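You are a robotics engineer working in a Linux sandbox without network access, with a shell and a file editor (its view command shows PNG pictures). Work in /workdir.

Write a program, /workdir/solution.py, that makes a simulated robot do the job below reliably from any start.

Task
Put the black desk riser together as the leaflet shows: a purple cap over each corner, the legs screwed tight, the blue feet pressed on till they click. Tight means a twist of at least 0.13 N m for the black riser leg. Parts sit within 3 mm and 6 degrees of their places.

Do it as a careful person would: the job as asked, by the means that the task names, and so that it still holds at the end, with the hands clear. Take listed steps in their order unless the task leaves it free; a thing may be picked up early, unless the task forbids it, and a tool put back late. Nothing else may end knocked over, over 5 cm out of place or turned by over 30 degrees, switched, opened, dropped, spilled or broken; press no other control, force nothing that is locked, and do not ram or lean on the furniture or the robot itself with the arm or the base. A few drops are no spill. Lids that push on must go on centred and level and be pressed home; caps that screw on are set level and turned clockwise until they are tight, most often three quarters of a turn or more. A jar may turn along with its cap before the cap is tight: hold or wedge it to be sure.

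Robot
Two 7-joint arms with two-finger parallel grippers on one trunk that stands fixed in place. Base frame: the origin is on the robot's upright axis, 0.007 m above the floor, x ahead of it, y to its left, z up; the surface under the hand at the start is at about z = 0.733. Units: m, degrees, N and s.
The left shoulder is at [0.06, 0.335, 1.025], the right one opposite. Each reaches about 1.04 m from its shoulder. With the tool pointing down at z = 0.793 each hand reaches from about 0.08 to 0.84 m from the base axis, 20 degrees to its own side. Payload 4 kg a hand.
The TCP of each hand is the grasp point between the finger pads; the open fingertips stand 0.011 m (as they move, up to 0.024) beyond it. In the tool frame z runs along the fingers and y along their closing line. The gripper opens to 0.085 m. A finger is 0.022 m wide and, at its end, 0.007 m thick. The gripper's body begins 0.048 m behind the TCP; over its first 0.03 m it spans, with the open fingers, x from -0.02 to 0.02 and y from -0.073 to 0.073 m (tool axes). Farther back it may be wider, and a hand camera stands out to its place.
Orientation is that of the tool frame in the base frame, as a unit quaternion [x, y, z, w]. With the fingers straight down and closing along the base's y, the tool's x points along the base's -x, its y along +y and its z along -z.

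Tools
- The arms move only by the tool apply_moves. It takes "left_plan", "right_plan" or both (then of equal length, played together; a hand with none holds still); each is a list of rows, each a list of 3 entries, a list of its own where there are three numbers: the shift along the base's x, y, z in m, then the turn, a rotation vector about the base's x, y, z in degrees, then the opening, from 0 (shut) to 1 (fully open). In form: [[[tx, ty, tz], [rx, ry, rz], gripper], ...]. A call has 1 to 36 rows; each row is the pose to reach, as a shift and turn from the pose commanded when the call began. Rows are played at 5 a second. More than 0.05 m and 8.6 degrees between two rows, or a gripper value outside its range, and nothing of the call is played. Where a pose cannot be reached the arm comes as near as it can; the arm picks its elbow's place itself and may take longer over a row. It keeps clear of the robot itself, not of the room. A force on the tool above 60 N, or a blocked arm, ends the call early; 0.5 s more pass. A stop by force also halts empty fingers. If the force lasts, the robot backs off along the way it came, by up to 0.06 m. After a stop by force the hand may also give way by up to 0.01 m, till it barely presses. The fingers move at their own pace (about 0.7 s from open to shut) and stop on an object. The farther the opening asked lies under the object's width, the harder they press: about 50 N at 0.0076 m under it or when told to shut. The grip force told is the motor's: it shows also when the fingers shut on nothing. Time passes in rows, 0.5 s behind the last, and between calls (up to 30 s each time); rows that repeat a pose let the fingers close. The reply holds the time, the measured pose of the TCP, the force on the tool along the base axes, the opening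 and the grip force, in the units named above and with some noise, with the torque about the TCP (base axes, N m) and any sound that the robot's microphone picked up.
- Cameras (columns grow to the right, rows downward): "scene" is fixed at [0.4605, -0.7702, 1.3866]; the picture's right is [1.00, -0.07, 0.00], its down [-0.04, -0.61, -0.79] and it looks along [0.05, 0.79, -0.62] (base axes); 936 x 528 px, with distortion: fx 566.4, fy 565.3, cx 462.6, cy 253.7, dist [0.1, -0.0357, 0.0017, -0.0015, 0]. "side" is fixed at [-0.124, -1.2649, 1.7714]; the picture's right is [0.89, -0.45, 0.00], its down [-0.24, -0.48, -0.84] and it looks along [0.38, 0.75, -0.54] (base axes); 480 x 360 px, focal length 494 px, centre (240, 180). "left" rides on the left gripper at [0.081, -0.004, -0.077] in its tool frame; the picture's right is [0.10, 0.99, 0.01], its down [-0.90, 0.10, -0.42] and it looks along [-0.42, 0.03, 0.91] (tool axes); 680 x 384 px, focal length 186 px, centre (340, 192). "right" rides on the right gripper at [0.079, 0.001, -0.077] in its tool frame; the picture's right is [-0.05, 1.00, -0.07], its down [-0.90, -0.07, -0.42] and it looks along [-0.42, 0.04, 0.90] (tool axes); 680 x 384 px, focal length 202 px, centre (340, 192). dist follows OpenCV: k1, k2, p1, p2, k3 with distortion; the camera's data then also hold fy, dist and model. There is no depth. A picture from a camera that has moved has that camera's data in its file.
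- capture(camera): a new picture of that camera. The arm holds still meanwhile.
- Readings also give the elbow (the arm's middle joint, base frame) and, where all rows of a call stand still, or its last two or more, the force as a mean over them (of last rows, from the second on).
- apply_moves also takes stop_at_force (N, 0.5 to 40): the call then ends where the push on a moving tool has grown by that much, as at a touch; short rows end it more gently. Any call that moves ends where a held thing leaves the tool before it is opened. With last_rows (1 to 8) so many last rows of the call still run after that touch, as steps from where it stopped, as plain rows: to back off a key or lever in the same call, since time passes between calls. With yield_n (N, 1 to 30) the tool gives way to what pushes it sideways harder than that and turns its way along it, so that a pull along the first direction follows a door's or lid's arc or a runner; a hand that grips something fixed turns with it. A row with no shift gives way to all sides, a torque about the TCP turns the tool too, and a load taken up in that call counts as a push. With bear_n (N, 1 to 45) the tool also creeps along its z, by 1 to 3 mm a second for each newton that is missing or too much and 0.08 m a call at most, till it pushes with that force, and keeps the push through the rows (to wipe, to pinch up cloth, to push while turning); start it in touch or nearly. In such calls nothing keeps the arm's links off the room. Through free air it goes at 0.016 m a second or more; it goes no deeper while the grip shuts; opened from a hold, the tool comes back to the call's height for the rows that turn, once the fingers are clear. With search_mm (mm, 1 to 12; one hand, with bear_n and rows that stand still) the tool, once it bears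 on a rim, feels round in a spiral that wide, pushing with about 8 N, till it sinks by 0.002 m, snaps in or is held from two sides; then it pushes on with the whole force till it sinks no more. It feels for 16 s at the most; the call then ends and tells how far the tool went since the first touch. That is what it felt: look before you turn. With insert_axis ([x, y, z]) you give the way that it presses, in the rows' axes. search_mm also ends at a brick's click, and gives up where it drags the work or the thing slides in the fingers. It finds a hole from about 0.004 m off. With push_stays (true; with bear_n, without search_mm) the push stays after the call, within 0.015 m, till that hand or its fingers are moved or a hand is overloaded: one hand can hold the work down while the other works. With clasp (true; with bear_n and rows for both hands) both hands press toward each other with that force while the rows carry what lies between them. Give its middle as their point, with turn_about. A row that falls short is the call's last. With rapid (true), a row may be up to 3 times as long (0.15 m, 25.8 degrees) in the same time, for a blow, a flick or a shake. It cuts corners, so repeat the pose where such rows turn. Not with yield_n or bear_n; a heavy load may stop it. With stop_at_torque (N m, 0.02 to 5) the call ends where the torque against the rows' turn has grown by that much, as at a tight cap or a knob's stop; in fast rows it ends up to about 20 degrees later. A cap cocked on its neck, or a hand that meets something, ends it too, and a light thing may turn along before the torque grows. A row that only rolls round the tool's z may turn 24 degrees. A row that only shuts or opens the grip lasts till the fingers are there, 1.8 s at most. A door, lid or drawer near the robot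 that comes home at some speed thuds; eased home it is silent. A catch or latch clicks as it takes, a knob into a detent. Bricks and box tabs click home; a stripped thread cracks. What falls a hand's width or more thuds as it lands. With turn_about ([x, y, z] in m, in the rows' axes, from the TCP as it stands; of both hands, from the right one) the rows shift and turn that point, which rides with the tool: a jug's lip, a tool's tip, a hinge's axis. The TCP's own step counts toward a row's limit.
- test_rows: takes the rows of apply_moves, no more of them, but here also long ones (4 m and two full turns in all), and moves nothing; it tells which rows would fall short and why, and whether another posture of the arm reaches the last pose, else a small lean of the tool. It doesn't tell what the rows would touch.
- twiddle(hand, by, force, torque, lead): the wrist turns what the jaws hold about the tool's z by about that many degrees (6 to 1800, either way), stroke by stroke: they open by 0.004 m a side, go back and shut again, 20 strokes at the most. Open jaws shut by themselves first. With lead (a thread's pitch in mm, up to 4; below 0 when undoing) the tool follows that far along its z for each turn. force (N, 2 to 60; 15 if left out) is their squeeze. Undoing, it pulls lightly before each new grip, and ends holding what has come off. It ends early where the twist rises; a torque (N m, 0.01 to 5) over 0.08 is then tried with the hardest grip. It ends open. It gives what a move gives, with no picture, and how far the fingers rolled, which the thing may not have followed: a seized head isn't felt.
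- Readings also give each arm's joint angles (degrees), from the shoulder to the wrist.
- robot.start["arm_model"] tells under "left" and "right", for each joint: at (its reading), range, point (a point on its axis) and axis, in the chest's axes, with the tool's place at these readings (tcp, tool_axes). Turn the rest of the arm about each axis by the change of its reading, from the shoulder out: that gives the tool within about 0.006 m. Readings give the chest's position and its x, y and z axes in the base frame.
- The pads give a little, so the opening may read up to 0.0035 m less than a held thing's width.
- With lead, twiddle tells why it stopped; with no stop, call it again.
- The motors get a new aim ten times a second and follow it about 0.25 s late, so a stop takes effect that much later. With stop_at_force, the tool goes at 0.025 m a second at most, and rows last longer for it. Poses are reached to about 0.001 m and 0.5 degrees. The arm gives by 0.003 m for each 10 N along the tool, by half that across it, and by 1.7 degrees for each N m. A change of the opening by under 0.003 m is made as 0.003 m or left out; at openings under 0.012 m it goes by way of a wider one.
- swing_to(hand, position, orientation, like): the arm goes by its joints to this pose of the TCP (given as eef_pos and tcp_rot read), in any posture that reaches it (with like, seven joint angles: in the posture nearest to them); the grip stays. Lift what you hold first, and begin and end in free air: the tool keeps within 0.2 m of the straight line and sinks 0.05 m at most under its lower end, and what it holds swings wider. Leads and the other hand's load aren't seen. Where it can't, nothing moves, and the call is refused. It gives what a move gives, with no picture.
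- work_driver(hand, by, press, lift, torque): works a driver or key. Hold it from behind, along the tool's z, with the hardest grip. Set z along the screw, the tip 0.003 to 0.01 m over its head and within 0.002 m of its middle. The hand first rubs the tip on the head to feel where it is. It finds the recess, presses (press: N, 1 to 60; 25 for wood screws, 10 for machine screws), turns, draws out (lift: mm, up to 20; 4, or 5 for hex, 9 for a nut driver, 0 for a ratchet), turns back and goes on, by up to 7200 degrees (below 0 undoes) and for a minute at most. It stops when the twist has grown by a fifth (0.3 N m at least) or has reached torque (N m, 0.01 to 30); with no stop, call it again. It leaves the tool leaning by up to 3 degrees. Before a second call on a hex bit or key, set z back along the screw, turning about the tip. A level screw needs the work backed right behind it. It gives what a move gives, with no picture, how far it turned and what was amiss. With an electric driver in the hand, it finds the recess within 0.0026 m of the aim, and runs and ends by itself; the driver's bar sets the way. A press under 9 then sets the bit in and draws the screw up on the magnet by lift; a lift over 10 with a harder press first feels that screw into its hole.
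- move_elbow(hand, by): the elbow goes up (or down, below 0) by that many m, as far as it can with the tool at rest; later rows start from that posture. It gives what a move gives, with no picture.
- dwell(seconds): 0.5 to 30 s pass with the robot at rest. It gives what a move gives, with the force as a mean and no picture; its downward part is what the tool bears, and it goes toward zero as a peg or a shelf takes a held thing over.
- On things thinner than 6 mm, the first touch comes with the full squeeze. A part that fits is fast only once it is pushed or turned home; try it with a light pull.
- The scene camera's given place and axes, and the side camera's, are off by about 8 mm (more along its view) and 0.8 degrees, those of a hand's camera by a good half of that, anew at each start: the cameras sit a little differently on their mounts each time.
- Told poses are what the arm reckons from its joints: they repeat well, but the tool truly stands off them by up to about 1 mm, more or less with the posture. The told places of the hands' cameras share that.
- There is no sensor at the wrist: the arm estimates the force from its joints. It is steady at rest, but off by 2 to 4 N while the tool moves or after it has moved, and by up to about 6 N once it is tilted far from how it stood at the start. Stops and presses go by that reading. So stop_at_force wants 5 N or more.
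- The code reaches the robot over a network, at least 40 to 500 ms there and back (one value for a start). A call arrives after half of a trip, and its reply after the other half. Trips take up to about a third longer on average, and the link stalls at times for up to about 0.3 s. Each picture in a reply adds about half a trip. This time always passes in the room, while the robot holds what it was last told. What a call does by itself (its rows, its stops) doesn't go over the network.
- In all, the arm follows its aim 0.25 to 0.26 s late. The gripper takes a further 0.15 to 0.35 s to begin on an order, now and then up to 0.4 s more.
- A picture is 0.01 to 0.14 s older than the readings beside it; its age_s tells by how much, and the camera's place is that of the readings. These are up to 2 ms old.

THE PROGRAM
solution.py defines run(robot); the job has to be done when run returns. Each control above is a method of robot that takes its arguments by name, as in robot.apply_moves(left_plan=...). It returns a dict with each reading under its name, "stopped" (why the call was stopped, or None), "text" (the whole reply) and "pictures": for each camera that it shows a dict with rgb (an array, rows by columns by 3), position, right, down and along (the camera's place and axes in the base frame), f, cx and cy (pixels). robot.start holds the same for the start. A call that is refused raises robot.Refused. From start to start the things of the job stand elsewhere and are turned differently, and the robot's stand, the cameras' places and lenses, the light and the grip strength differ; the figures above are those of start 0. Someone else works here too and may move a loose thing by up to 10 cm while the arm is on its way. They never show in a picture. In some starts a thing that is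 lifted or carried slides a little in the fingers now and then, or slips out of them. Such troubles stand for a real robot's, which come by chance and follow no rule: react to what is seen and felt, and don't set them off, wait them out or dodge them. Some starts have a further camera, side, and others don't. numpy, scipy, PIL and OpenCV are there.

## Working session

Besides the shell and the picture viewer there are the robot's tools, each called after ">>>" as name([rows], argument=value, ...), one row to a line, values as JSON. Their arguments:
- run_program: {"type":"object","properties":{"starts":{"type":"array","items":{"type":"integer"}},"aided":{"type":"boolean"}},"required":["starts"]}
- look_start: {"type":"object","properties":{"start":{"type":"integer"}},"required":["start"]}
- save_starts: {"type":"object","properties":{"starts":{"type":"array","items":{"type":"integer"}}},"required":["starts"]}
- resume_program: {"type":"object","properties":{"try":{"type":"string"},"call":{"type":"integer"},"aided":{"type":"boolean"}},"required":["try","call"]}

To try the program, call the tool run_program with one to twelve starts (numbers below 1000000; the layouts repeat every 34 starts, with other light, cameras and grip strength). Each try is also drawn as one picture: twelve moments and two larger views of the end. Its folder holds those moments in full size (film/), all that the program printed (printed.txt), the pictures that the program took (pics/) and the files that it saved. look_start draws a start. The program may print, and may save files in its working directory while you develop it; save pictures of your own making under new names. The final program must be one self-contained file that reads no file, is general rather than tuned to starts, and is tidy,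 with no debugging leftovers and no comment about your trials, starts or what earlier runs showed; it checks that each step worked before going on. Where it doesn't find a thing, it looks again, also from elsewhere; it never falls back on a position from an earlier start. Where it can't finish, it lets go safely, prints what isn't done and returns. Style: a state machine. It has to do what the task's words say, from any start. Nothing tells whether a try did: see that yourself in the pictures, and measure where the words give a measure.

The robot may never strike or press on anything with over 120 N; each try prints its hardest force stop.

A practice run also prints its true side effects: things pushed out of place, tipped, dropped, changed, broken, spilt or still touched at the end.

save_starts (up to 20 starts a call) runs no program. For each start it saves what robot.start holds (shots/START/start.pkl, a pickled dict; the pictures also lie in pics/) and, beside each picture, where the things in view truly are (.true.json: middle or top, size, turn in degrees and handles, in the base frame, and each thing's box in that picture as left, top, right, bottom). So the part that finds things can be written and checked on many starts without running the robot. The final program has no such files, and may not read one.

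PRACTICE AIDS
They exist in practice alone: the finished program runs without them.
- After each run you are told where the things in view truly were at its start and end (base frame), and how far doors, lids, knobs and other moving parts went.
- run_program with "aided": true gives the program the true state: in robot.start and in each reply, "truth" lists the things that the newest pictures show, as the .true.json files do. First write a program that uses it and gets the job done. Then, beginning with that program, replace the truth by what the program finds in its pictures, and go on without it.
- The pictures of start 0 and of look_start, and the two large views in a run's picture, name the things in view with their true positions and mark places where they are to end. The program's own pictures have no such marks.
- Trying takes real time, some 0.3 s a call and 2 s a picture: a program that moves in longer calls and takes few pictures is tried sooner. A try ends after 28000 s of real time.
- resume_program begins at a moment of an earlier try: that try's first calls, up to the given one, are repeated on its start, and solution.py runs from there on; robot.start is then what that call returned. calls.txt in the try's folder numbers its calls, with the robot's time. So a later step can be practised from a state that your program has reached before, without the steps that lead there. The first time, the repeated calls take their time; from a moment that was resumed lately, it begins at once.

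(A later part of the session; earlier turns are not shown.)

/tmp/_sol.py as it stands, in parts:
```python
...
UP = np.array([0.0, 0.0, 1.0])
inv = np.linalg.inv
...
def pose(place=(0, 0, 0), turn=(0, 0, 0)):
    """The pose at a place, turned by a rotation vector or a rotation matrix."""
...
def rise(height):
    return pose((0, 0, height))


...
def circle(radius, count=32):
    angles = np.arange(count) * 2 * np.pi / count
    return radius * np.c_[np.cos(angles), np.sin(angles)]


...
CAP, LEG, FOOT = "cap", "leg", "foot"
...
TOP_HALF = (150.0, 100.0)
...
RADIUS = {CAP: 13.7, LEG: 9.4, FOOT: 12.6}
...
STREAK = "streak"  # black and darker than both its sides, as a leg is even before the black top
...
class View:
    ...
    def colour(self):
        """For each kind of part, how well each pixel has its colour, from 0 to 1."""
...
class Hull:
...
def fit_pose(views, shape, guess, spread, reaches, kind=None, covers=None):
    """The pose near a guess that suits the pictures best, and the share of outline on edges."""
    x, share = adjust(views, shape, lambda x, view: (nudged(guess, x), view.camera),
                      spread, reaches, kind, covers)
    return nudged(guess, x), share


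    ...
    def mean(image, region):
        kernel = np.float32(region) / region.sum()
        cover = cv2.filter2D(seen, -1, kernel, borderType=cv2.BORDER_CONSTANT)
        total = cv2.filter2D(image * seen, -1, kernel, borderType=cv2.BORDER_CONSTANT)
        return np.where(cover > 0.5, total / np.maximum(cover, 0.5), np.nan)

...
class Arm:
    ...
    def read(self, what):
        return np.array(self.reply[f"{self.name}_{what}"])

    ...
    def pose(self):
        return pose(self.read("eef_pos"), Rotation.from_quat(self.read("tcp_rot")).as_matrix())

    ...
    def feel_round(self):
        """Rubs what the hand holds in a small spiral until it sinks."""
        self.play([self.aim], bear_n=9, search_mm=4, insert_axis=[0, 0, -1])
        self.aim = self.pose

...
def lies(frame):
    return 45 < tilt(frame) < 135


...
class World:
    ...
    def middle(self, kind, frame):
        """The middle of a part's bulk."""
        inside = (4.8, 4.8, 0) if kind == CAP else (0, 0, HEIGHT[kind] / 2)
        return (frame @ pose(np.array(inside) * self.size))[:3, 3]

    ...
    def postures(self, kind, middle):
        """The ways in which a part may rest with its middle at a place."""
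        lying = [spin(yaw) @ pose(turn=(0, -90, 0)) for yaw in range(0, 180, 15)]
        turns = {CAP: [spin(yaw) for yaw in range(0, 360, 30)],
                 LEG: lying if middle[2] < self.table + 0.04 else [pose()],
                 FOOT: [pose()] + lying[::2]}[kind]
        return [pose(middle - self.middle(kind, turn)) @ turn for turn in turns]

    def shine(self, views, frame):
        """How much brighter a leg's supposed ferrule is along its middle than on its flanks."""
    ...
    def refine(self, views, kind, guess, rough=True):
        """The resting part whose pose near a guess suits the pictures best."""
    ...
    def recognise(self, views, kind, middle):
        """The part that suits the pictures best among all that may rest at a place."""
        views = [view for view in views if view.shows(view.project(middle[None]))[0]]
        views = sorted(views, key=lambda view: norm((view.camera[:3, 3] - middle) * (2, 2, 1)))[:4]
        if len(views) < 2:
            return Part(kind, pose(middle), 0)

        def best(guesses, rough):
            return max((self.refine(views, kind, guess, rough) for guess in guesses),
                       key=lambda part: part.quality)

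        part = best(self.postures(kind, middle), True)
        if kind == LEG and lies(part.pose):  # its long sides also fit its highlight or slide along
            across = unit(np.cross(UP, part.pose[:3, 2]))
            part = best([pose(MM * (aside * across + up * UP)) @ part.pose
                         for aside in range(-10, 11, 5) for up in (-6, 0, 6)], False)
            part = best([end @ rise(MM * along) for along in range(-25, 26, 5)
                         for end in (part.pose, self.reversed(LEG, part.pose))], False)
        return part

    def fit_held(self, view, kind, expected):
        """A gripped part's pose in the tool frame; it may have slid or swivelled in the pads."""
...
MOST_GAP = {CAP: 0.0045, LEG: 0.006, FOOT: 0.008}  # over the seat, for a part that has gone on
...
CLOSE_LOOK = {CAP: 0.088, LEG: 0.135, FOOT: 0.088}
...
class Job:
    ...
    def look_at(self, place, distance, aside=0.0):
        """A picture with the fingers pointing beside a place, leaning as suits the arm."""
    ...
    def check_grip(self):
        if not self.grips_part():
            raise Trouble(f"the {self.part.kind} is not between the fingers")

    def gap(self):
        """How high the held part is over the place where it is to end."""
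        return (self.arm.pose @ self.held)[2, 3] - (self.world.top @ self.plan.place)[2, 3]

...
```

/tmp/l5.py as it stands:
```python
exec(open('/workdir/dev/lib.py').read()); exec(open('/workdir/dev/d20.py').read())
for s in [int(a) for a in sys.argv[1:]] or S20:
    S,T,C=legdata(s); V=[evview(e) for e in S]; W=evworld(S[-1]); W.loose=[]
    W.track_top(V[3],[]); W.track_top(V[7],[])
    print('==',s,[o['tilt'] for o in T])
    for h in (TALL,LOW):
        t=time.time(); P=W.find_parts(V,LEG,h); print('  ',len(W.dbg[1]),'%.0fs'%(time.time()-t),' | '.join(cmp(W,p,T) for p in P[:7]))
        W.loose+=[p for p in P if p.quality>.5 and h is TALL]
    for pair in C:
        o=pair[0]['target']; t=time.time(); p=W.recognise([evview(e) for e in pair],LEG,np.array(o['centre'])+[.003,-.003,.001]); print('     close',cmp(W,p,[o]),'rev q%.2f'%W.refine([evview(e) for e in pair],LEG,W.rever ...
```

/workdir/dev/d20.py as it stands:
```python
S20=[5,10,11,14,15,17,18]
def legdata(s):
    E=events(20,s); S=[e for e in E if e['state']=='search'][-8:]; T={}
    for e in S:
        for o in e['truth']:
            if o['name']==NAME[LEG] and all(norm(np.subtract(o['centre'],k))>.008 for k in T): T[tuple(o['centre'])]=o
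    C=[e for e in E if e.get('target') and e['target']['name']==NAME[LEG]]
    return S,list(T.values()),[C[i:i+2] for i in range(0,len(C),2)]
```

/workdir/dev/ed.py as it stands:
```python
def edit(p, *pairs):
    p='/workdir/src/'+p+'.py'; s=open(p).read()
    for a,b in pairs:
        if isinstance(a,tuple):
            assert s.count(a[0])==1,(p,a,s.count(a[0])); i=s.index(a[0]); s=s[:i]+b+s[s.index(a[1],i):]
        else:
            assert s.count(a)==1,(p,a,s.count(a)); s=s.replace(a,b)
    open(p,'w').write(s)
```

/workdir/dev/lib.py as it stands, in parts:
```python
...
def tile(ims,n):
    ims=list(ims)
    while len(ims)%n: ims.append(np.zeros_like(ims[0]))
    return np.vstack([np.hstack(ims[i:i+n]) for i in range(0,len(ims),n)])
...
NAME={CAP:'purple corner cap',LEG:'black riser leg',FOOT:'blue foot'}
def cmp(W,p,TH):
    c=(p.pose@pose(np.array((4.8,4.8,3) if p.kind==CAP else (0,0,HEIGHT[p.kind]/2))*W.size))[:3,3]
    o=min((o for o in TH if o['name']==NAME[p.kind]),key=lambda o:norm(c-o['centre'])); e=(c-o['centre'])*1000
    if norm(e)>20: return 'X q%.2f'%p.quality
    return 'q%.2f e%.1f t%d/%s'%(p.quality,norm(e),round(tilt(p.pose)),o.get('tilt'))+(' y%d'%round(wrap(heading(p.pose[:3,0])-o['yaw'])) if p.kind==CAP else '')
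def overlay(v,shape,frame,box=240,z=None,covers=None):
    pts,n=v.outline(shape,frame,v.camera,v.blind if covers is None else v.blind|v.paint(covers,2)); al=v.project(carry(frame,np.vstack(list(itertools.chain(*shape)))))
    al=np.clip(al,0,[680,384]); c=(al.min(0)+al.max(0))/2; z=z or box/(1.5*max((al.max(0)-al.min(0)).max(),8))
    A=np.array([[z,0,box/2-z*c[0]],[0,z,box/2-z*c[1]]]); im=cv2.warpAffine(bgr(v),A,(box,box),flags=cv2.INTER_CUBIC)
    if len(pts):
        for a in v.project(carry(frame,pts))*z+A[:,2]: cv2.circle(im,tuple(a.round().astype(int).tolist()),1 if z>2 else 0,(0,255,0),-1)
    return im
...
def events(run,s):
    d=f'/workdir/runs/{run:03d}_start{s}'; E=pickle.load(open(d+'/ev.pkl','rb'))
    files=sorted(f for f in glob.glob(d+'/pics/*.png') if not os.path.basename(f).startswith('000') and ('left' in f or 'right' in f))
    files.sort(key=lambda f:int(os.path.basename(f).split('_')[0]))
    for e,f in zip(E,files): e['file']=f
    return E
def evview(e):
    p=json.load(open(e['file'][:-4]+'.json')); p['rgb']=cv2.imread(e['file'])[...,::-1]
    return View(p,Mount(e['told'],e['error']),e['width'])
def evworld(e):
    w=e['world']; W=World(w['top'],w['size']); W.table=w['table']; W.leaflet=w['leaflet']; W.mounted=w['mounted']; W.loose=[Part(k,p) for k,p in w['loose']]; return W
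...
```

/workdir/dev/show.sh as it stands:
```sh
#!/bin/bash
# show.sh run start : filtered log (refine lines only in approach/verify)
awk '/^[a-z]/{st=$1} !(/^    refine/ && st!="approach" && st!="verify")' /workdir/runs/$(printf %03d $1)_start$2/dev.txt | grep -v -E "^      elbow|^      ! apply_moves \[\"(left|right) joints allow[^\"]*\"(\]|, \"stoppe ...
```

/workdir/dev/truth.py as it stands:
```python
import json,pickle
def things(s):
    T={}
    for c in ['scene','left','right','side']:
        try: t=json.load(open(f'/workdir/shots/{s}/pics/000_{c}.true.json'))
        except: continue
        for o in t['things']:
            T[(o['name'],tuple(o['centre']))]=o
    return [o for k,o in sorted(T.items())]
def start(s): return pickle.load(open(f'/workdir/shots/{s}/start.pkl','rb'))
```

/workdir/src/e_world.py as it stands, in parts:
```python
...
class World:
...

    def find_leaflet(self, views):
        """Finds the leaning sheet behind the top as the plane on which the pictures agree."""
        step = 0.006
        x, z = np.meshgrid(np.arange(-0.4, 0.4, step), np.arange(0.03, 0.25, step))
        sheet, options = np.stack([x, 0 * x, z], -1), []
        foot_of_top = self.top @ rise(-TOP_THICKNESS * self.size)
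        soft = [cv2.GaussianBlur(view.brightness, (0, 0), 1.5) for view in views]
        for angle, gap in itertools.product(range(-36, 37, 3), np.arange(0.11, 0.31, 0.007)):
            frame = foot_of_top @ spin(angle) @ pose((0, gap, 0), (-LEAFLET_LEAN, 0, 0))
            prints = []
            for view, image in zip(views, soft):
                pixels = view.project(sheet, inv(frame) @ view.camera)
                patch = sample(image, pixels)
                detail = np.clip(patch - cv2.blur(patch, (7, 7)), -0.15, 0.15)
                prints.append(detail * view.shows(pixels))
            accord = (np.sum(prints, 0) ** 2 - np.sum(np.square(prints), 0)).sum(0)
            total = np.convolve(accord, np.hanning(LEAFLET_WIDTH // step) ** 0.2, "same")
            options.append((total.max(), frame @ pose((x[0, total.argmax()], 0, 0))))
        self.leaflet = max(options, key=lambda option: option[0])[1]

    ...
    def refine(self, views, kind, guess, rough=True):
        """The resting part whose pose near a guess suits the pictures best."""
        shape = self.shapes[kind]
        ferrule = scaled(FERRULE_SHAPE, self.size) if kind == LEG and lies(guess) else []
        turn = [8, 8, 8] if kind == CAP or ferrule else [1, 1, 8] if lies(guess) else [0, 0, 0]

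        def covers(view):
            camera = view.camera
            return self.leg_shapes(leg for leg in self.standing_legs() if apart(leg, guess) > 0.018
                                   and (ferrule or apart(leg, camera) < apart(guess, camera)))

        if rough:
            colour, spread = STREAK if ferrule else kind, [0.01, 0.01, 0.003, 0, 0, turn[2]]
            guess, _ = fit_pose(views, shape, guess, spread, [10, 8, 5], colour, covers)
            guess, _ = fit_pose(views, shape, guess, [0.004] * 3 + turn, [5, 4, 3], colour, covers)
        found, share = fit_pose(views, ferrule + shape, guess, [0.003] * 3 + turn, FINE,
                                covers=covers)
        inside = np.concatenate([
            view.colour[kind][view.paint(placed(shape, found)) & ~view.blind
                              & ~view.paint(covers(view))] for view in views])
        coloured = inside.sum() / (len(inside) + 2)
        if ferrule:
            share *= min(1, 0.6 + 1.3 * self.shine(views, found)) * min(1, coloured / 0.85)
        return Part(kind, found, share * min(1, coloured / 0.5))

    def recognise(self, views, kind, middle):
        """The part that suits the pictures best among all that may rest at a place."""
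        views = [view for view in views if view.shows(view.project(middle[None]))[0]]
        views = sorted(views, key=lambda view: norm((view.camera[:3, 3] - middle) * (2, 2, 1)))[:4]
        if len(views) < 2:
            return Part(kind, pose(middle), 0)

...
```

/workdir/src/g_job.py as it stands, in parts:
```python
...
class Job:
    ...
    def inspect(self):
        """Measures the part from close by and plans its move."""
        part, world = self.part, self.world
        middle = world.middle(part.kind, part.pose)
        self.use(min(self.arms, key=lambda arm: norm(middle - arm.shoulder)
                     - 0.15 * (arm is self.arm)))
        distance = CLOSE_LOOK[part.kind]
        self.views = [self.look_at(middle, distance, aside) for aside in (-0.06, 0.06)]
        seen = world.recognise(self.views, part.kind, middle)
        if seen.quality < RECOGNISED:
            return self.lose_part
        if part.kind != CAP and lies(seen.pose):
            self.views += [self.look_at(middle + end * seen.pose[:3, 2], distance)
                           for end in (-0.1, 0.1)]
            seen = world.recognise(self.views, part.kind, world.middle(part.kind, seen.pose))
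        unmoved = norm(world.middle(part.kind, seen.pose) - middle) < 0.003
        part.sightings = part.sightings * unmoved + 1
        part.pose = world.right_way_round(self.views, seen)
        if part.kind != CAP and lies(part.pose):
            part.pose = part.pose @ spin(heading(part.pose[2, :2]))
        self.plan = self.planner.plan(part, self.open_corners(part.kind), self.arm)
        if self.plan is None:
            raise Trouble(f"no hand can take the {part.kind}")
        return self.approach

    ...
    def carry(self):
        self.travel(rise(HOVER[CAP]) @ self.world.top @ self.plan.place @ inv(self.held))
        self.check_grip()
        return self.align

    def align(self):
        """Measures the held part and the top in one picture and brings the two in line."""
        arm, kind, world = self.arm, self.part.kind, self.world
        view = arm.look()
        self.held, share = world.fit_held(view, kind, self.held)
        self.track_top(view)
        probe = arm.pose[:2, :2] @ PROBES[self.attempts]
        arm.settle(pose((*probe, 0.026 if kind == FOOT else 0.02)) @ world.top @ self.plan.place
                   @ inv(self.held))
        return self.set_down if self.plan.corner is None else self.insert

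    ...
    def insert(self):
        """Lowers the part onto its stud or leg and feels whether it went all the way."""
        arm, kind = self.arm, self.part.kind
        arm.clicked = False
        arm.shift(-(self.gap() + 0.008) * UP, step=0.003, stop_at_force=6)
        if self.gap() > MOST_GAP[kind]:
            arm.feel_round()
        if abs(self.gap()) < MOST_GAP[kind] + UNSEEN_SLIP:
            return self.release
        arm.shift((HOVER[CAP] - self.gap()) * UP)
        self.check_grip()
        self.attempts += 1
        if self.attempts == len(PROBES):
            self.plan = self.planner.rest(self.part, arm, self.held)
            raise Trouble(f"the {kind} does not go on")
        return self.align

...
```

View /tmp/a.png

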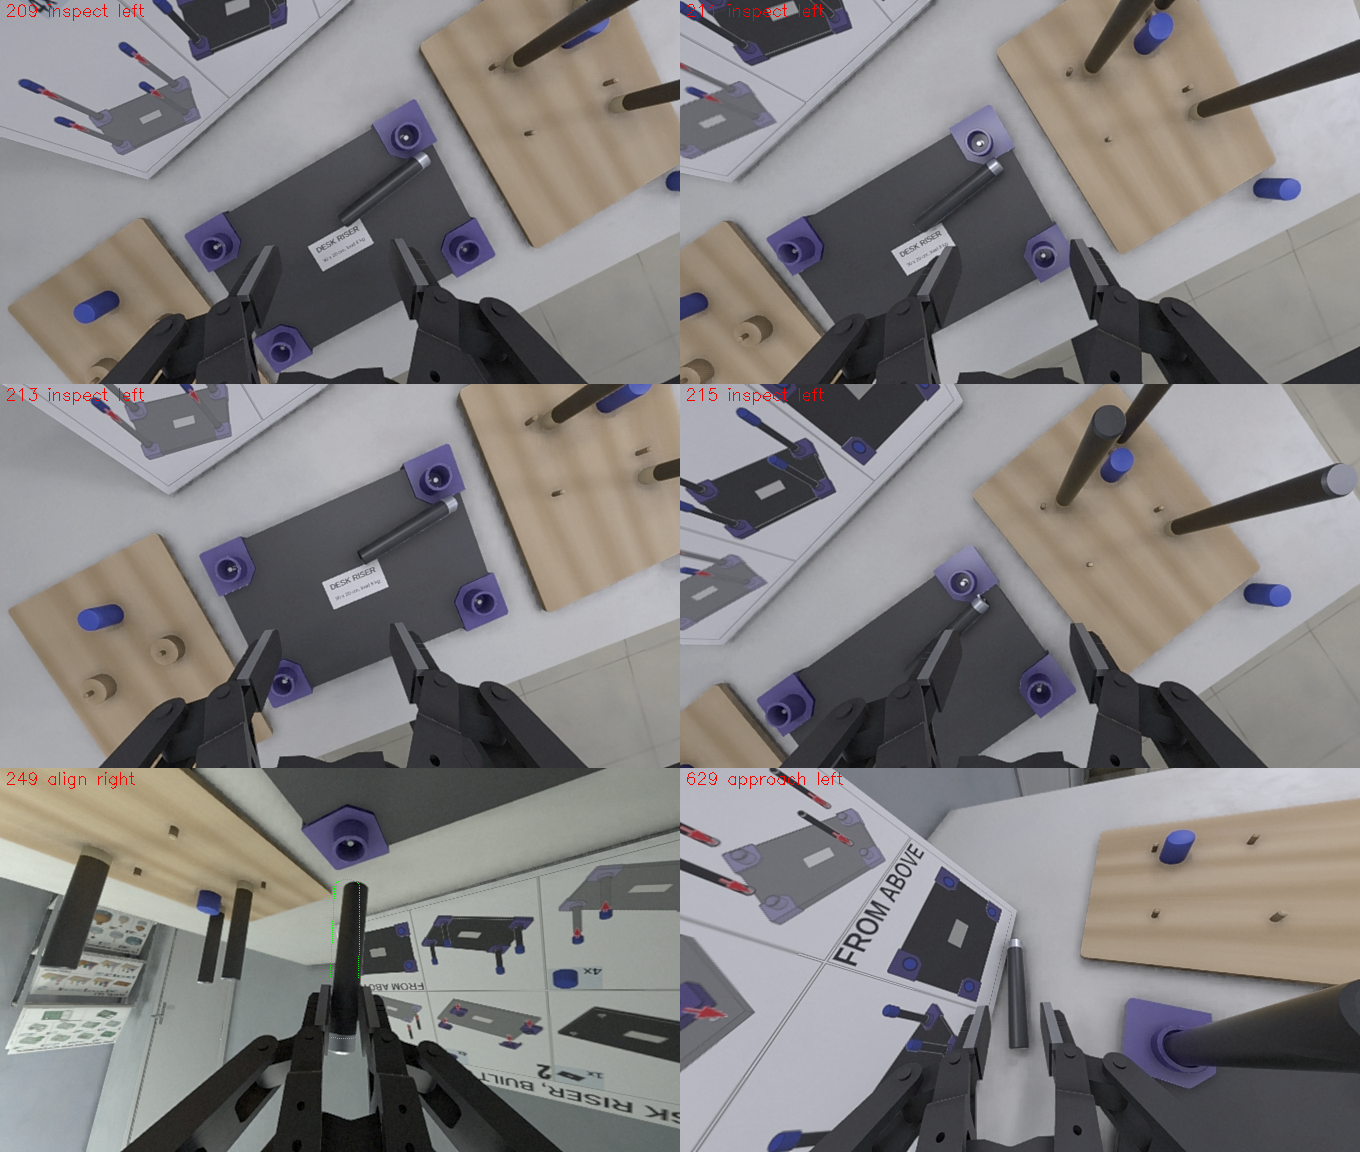

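```bash
cd /workdir && W=170 dev/show.sh 22 20 | grep -v -E "stock (foot|leg)" > /tmp/o; n=$(grep -n "in the way" /tmp/o | cut -d: -f1); m=$(grep -n "does not sit" /tmp/o | cut -d: -f1); sed -n "$((n-7)),$((n+2))p" /tmp/o; echo ...; sed -n "$((m-20)),$((m+10))p" /tmp/o; echo; echo == 8;  W=170 dev/show.sh 22 8 | grep -v -E "stock" | grep -B8 -m1 "not between"
```

```text
choose cap call 159 t 239 real 220
inspect cap call 159 t 239 real 220
    recognise q0.68 [549.5 253.  745.2] tilt 17 err [ 1.7 -2.  -2.9] tilt 17/30 yaw -91
    plan -0.2 left corner 1 pitch 10 pick [503.5 -10.4  41.5  59.1] place [680.6 -10.5  66.1 -76.9]
approach cap call 166 t 254 real 230
    refine 1 q0.72 [-0.9  0.7  1.7] err [ 0.5 -0.9 -1.6] tilt 24/30 yaw -89
    refine 3 q0.62 [-0.2  0.2 -0.6] err [ 1.5 -1.8 -3.4] tilt 19/30 yaw -90
   TROUBLE Trouble('something is in the way beside the cap')
recover cap call 173 t 264 real 238
    top moved [ 0.7  0.3 -0.1] 0.1
...
    plan 0.2 left corner 2 pitch 10 pick [573.3  -8.   62.6 -44.4] place [588.7  11.6  55.3 -65.9]
approach cap call 211 t 320 real 291
    refine 1 q0.66 [ 0.4  0.5 -2.1] err [ 2.3 -1.7 -4.9] tilt 28/30 yaw -87
    refine 3 q0.59 [-0.   0.2 -0.2] err [ 1.6 -2.4 -3.5] tilt 17/30 yaw -91
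pick_up cap call 217 t 328 real 298
    width 25.7 of 26.0 31.9 [-0.6 49.2 -5.2 79.  -6.4 64.7 43.4]
carry cap call 219 t 331 real 302
align cap call 221 t 335 real 308
    held q0.53 [ 0.9 -1.   3. ] [ 0.2  0.2 -0.3] err [-0.4 -0.6 -7.9] tilt 0/9 yaw -92
    top moved [1.1 0.9 0.2] -0.0
insert cap call 225 t 339 real 313
      ! apply_moves ['the left tool went since the first touch: [-0.0012, -0.0038, -0.002]']
    felt gap 5.2 -> 3.2 off [-0.9 -3.8] dt 17
    gap 3.2 off [-0.9 -3.8] F [ 1.3 -1.7  8.7]
release cap call 227 t 358 real 353
verify cap call 230 t 361 real 358
    top moved [ -2.2 -16.2  -0.1] 1.1
    refine 1 q0.41 [ 1.4 -2.9  3. ] err [ -3.2 -17.6  -3.9] tilt 2/20 yaw -89
    top moved [-0.4 -0.3 -0.2] -0.1
    refine 1 q0.47 [-1.7  1.7  2.3] err [ -5.2 -12.6  -4.9] tilt 13/20 yaw -94
   TROUBLE Trouble('the cap does not sit at its corner')
recover cap call 235 t 369 real 366
    top moved [-0.4  1.  -0.1] 0.1
search cap call 239 t 375 real 369
    stock cap [501.1 -24.8 748.6] q0.84 tilt 19
choose cap call 258 t 402 real 393
inspect cap call 258 t 402 real 393
    recognise q0.93 [500.8 -25.4 749. ] tilt 19 err [-0.   0.1 -0.6] tilt 19/20 yaw 0
    plan 0.1 right corner 2 pitch 10 pick [598.2  -4.   62.8  40.1] place [488.4 -14.5  32.3 -62.2]
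approach cap call 262 t 410 real 399
    refine 1 q0.96 [ 0.2 -0.7 -0.5] err [ 0.2 -0.7 -1. ] tilt 20/20 yaw -0

== 8
carry cap call 69 t 106 real 93
align cap call 73 t 113 real 103
    held q0.69 [ 0.2  0.3 -0. ] [-0.  -0.  -0.1] err [ 1.6 -0.1 -0.6] tilt 0/0 yaw -0
    top moved [ 0.2  0.4 -0.1] 0.0
      ! apply_moves ['stopped in row 3 (left hand): the held thing left the tool; the commanded pose is now the measured one']
insert cap call 77 t 117 real 107
      ! apply_moves ['the left tool went since the first touch: [-0.0043, -0.004, 0.001]']
    felt gap 7.6 -> 8.4 off [-4.2 -4.6] dt 17
   TROUBLE Trouble('the cap is not between the fingers')
```

```bash
cd /workdir && for s in 8 12 20 21 22 23 25 28 30 33; do echo "== $s"; W=150 dev/show.sh 22 $s | awk '/^[a-z]/{st=$1; k=$2} /DROPPED/{d=1} (d && st=="inspect" && /recognise/) || (d && /held q|felt|  gap/) {printf "%s |", substr($0,5,(/recognise/?15:11)) " " substr($0,index($0,"err")? index($0,"err"):200)} /^release/{d=0} st=="press" && /pushed|blocked/{p=p substr($0,4,60) ";"} END{print ""; print p}' | tr -s ' '; done
```

```text
== 8
recognise q0.89 err [ 0.6 -1.4 0.9] tilt 92/90 |recognise q0.91 err [ 0.4 -0.6 0.2] tilt 90/90 |held q0.91 err [ 0.3 -0.6 -0.1] tilt 0/0 |gap 3.0 off |

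== 12
recognise q0.84 err [-0.4 1.9 1.1] tilt 97/98 |recognise q0.87 err [-0.5 2.1 1.1] tilt 98/98 |held q0.79 err [-0.4 0.4 -1.4] tilt 91/89 |recognise q0.81 err [-0.3 -0.1 -1.5] tilt 90/90 |recognise q0.77 err [-0.3 -0.1 -1.4] tilt 91/90 |held q0.91 err [-0.3 -0.1 0. ] tilt 0/1 |gap 5.2 off |
 pushed True F [-9.4 0.3 28.2] lag 22.5 False; pushed True F [-8.9 3. 33.1] lag 34.1 False;
== 20
recognise q0.81 err [ 0.9 -0.2 -3.8] tilt 0/0 |held q0.85 err [-0.4 1.2 -3. ] tilt 0/0 |gap 4.1 off |
 pushed True F [-1.2 -1.3 12.5] lag 7.6 False; pushed True F [-2.8 -2.5 14.2] lag 9.5 False;
== 21
recognise q0.67 err [-0.3 -0.3 -2. ] tilt 0/0 |held q0.93 err [-0.3 0.6 -1.5] tilt 0/0 |gap 4.4 off |
 pushed True F [-7.6 -4.9 42.9] lag 29.6 False; pushed True F [-7.4 4.3 33.3] lag 22.1 False;
== 22
recognise q0.96 err [-0.7 0.5 -1. ] tilt 0/0 |held q0.94 err [-0.9 0.1 -0.6] tilt 0/0 |gap 2.1 off |
 pushed True F [-10.7 4.9 42. ] lag 32.3 False; pushed True F [-9.7 0.9 37. ] lag 24.2 False;
== 23
recognise q0.93 err [-0.3 0. -1.7] tilt 90/90 |recognise q0.91 err [-0.3 0.4 -1.2] tilt 90/90 |held q0.86 err [-0.2 -0.6 -0.3] tilt 0/1 |gap 5.2 off |
 pushed True F [-4.2 -2. 22.7] lag 16.6 False; pushed True F [-1.5 -2.4 14.1] lag 11.5 False;
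== 25
recognise q0.84 err [ 0.3 0. -0.1] tilt 82/82 |recognise q0.80 err [ 0.5 -0.1 0.4] tilt 82/82 |held q0.93 err [-1. 1.3 -0.4] tilt 2/1 |felt gap 14 |gap 5.0 off |

== 28
recognise q0.82 err [ -4.8 4.3 -11. ] tilt 92/90 |recognise q0.78 err [-0.7 -0.2 -0.9] tilt 91/90 |held q0.81 err [ 0.5 -2. -0.8] tilt 0/1 |gap 4.8 off |
 pushed True F [-11.7 -0.8 41.4] lag 31.6 False; pushed True F [-10. -6.5 37.9] lag 24.7 False; pushed True F [-8. -4.2 35.1] lag 31.8 False;
== 30
recognise q0.71 err [ 0.1 -0.2 -1. ] tilt 0/0 |held q0.87 err [ 0.6 1.2 -1.4] tilt 0/0 |gap 2.3 off |
 pushed True F [-7.3 3.1 23.6] lag 17.5 False; pushed True F [-4.7 -1.7 20.8] lag 17.0 False;
== 33
recognise q0.84 err [-0.5 -0.8 -1.3] tilt 0/0 |held q0.72 err [ 0. 0.1 -1.7] tilt 0/0 |gap 2.9 off |
 pushed True F [-3.5 -0.4 22.9] lag 17.6 False; pushed True F [-2.7 0.7 18.5] lag 10.6 False;
```

```bash
cd /workdir && cat > dev/rectest.py <<'E'
# rectest.py cap|leg|foot|stand : recognise on all logged inspect views
exec(open('/workdir/dev/lib.py').read())
from multiprocessing import Pool
mode=sys.argv[1]; kind={'cap':CAP,'foot':FOOT}.get(mode,LEG); minrun=int(sys.argv[2]) if len(sys.argv)>2 else 17
def groups():
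    for d in sorted(glob.glob('/workdir/runs/0*')):
        run,s=int(d.split('/')[-1][:3]),int(d.split('start')[1])
        if run<minrun or not os.path.exists(d+'/ev.pkl'): continue
        E=events(run,s)
        for k,g in itertools.groupby(E,key=lambda e:(e['state'],id(e.get('target')))):
            g=list(g)
            if not g[0]['truth']: continue
            if k[0]=='inspect' and g[0]['part'][0]==kind and (kind!=LEG or lies(g[0]['part'][1])==(mode=='leg')): yield run,s,g[:4 if lies(g[0]['part'][1]) else 2]
            if k[0]=='close' and mode=='leg' and g[0]['target']['name']==NAME[LEG]: yield run,s,g
def one(a):
    run,s,g=a; W=evworld(g[0]); V=[evview(e) for e in g]; t=time.time()
    m=np.array(g[0]['target']['centre'])+[.004,-.004,-.005] if 'target' in g[0] else W.middle(kind,g[0]['part'][1])
    T=[o for e in g[::-1] for o in e['truth']]; out=[]
    for n in range(2,len(V)+1,2):
        p=W.recognise(V[:n],kind,m); m=W.middle(kind,p.pose); c=cmp(W,p,T); out.append(c)
    bad='X' in c or float(c.split()[1][1:])>2.8 or p.quality<.65 or (kind==CAP and abs(int(c.split('y')[1]))>8)
    return '%d/%d@%d %s'%(run,s,g[0]['call'],' > '.join(out)),bad,time.time()-t,p.quality
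cv2.setNumThreads(1)
with Pool(2) as P: R=P.map(one,list(groups()))
for r in R:
    if r[1] or mode=='leg': print(r[0],'BAD'*r[1])
print(len(R),'bad',sum(r[1] for r in R),'time %.2f'%np.mean([r[2] for r in R]),'q pct',np.percentile([r[3] for r in R],[5,25,50]))
E
export OMP_NUM_THREADS=1 OPENBLAS_NUM_THREADS=1; timeout 500 python3 dev/rectest.py cap
```

```text
22/20@164 q0.68 e3.9 t17/30 y-91 BAD
22/20@209 q0.65 e4.6 t15/30 y-92 BAD
22/22@82 X q0.01 BAD
198 bad 3 time 0.36 q pct [0.7856 0.8511 0.8986]
```

```bash
cd /workdir && python3 - <<'E'
exec(open('/workdir/dev/ed.py').read())
edit('e_world',
('''        part = best(self.postures(kind, middle), True)
''','''        part = best(self.postures(kind, middle), True)
        if kind == CAP and part.quality < 0.8:  # it may lean steeply on a peg or an edge
            middle = self.middle(kind, part.pose)
            leans = [pose(middle, (*lean, 0)) @ pose(-middle) for lean in circle(27, 6)]
            part = best([part.pose] + [lean @ posture for lean in leans
                                       for posture in self.postures(kind, middle)], True)
'''))
E
export OMP_NUM_THREADS=1 OPENBLAS_NUM_THREADS=1; timeout 500 python3 dev/rectest.py cap
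cat > /tmp/c.py <<'E'
exec(open('/workdir/dev/lib.py').read())
E=[e for e in events(22,20) if 163<e['call']<168 or 208<e['call']<212]; ims=[]
for g in (E[:2],E[2:]):
    W=evworld(g[0]); V=[evview(e) for e in g]; p=W.recognise(V,CAP,W.middle(CAP,g[0]['part'][1])); print(cmp(W,p,g[0]['truth']))
    ims+=[overlay(v,W.shapes[CAP],p.pose,300) for v in V]
cv2.imwrite('/tmp/a.png',tile(ims,4))
E
python3 /tmp/c.py
```

```text
22/22@82 X q0.03 BAD
198 bad 1 time 0.53 q pct [0.8057 0.8547 0.8992]
q0.93 e1.4 t30/30 y0
q0.92 e1.6 t30/30 y0
```

View /tmp/a.png

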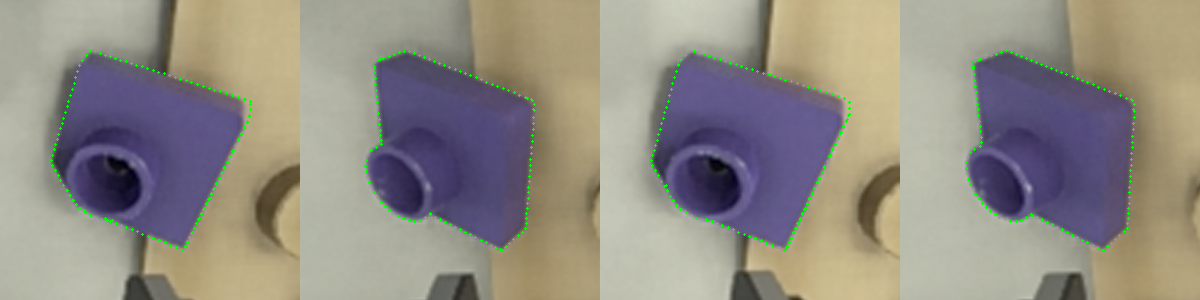

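```bash
cd /workdir && export OMP_NUM_THREADS=1 OPENBLAS_NUM_THREADS=1; python3 dev/rectest.py leg 20 | grep -E "BAD|bad"; python3 - <<'E'
exec(open('/workdir/dev/ed.py').read())
edit('e_world',
('if kind == CAP and part.quality < 0.8:','if kind == CAP and 0.35 < part.quality < 0.8:'),
('''    def find_leaflet(self, views):
''','''    def sunk(self, leg):
        """How far a lying leg's middle is too low for the top or the table under it."""
        middle = self.middle(LEG, leg)
        over_top = np.all(np.abs((inv(self.top) @ pose(middle))[:2, 3]) / self.size < TOP_HALF)
        ground = self.top[2, 3] if over_top else self.table
        return max(0, ground + RADIUS[LEG] * self.size - middle[2])

    def find_leaflet(self, views):
'''),
(('        if rough:\n            colour, spread','        found, share = fit_pose(views, ferrule'),'''        if ferrule:
            guess = rise(self.sunk(guess)) @ guess
        if rough and ferrule:
            spread = [0.01, 0.01, 0, 0, 0, 8]
            guess, _ = fit_pose(views, shape, guess, spread, [10, 8, 5, 4], STREAK, covers)
        elif rough:
            spread = [0.01, 0.01, 0.003, 0, 0, turn[2]]
            guess, _ = fit_pose(views, shape, guess, spread, [10, 8, 5], kind, covers)
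            guess, _ = fit_pose(views, shape, guess, [0.004] * 3 + turn, [5, 4, 3], kind, covers)
'''),
('''            share *= min(1, 0.6 + 1.3 * self.shine(views, found)) * min(1, coloured / 0.85)
''','''            share *= np.prod(np.clip([0.6 + 1.3 * self.shine(views, found), coloured / 0.85,
                                      1.1 - self.sunk(found) / 0.03], 0, 1))
'''))
edit('g_job',
('''            self.views += [self.look_at(middle + end * seen.pose[:3, 2], distance)
                           for end in (-0.1, 0.1)]
''','''            way = seen.pose[:3, 2] if part.kind == FOOT else 0.7 * np.cross(UP, seen.pose[:3, 2])
            self.views += [self.look_at(middle + end * way, distance) for end in (-0.1, 0.1)]
'''),
('''        distance = CLOSE_LOOK[part.kind]
''','''        distance = CLOSE_LOOK[FOOT if lies(part.pose) else part.kind]
'''),
('''        self.held, share = world.fit_held(view, kind, self.held)
''','''        self.held, _ = world.fit_held(view, kind, self.held)
'''),
('''                   @ inv(self.held))
        return self.set_down if''','''                   @ inv(self.held))
        self.check_grip()
        return self.set_down if'''),
('''        if self.gap() > MOST_GAP[kind]:
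            arm.feel_round()
''','''        if self.gap() > MOST_GAP[kind]:
            self.check_grip()
            arm.feel_round()
'''))
E
echo; python3 dev/rectest.py leg 20 | grep -E "BAD|bad|22/26"; sed -i 's/len(W.dbg\[1\]),//' /tmp/l5.py; (python3 /tmp/l5.py 5 10 11 14 > /tmp/o1 2>&1 & python3 /tmp/l5.py 15 17 18 > /tmp/o2 2>&1; wait; cat /tmp/o1 /tmp/o2 | cut -c1-110 | grep -v -E " [01]s |close")
```

```text
20/11@304 q0.75 e5.1 t86/90 BAD
20/14@300 q0.64 e6.9 t82/90 BAD
20/15@304 q0.60 e14.3 t80/96 BAD
20/18@298 q0.79 e3.0 t90/90 BAD
22/26@209 X q0.80 > q0.59 e11.0 t89/90 BAD
22/26@228 q0.62 e14.7 t90/90 > q0.57 e14.9 t87/90 BAD
33 bad 6 time 1.21 q pct [0.5991 0.7857 0.8314]

20/14@300 q0.48 e11.7 t90/90 BAD
20/18@290 q0.45 e7.6 t93/90 BAD
22/26@209 q0.80 e3.0 t90/90 > q0.77 e2.6 t90/90 
22/26@228 q0.61 e14.4 t89/90 > q0.56 e15.0 t87/90 BAD
22/26@619 q0.89 e0.7 t90/90 > q0.88 e0.8 t89/90 
22/26@666 q0.83 e0.6 t90/90 > q0.82 e0.6 t90/90 
22/26@679 q0.84 e0.6 t91/90 > q0.84 e0.7 t90/90 
22/26@693 q0.83 e0.5 t91/90 > q0.82 e0.6 t90/90 
22/26@705 q0.84 e0.7 t90/90 > q0.83 e0.6 t90/90 
22/26@719 q0.84 e0.6 t91/90 > q0.83 e0.5 t91/90 
33 bad 3 time 1.14 q pct [0.5271 0.7873 0.834 ]
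== 5 [90, 90, 0, 90]
   11s q0.89 e0.6 t90/90 | q0.87 e1.1 t90/90 | q0.81 e3.3 t91/90 | X q0.46 | X q0.42 | X q0.38
== 10 [90, 0, 90, 90]
   11s q0.84 e0.9 t89/90 | q0.82 e0.7 t90/90 | q0.75 e2.3 t89/90 | X q0.40 | X q0.36 | X q0.28 | X q0.28
== 11 [90, 90, 90, 0]
   10s q0.83 e1.3 t90/90 | q0.83 e1.1 t90/90 | X q0.31 | X q0.29 | X q0.28 | X q0.22 | X q0.22
== 14 [0, 90, 0, 0]
   10s X q0.50 | X q0.48 | X q0.45 | X q0.43 | X q0.30 | X q0.28 | X q0.25
== 15 [96, 96, 0, 90]
   9s q0.91 e0.9 t96/96 | q0.87 e0.5 t96/96 | q0.70 e16.6 t90/90 | X q0.44 | X q0.40 | X q0.34 | X q0.27
== 17 [84, 0, 0, 88]
   11s q0.88 e0.8 t85/84 | q0.88 e1.1 t88/88 | X q0.26 | X q0.25 | X q0.23 | X q0.17
== 18 [90, 0, 90, 90]
   10s q0.86 e2.6 t88/90 | q0.81 e2.3 t90/90 | q0.65 e2.4 t88/90 | X q0.40 | X q0.34 | X q0.34 | X q0.30
```

```bash
cd /workdir && cat > /tmp/c.py <<'E'
exec(open('/workdir/dev/lib.py').read())
ims=[]
for run,s,c in [(20,14,300),(20,18,290),(22,26,228)]:
    g=[e for e in events(run,s) if e['call']>=c][:2]; W=evworld(g[0]); V=[evview(e) for e in g]
    m=np.array(g[0]['target']['centre'])+[.004,-.004,-.005] if 'target' in g[0] else W.middle(LEG,g[0]['part'][1])
    r=max((W.refine(V,LEG,q) for q in W.postures(LEG,m)),key=lambda p:p.quality); p=W.recognise(V,LEG,m)
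    ims+=[overlay(V[0],W.shapes[LEG],r.pose,280,1.8),overlay(V[0],W.shapes[LEG],p.pose,280,1.8),overlay(V[1],W.shapes[LEG],p.pose,280,1.8)]
    v=V[0]; k=v.colour[STREAK]; v.rgb=np.dstack([k*255]*3); ims.append(overlay(v,W.shapes[LEG],r.pose,280,1.8))
cv2.imwrite('/tmp/a.png',tile(ims,4))
E
python3 /tmp/c.py
```

```text
(no output)
```

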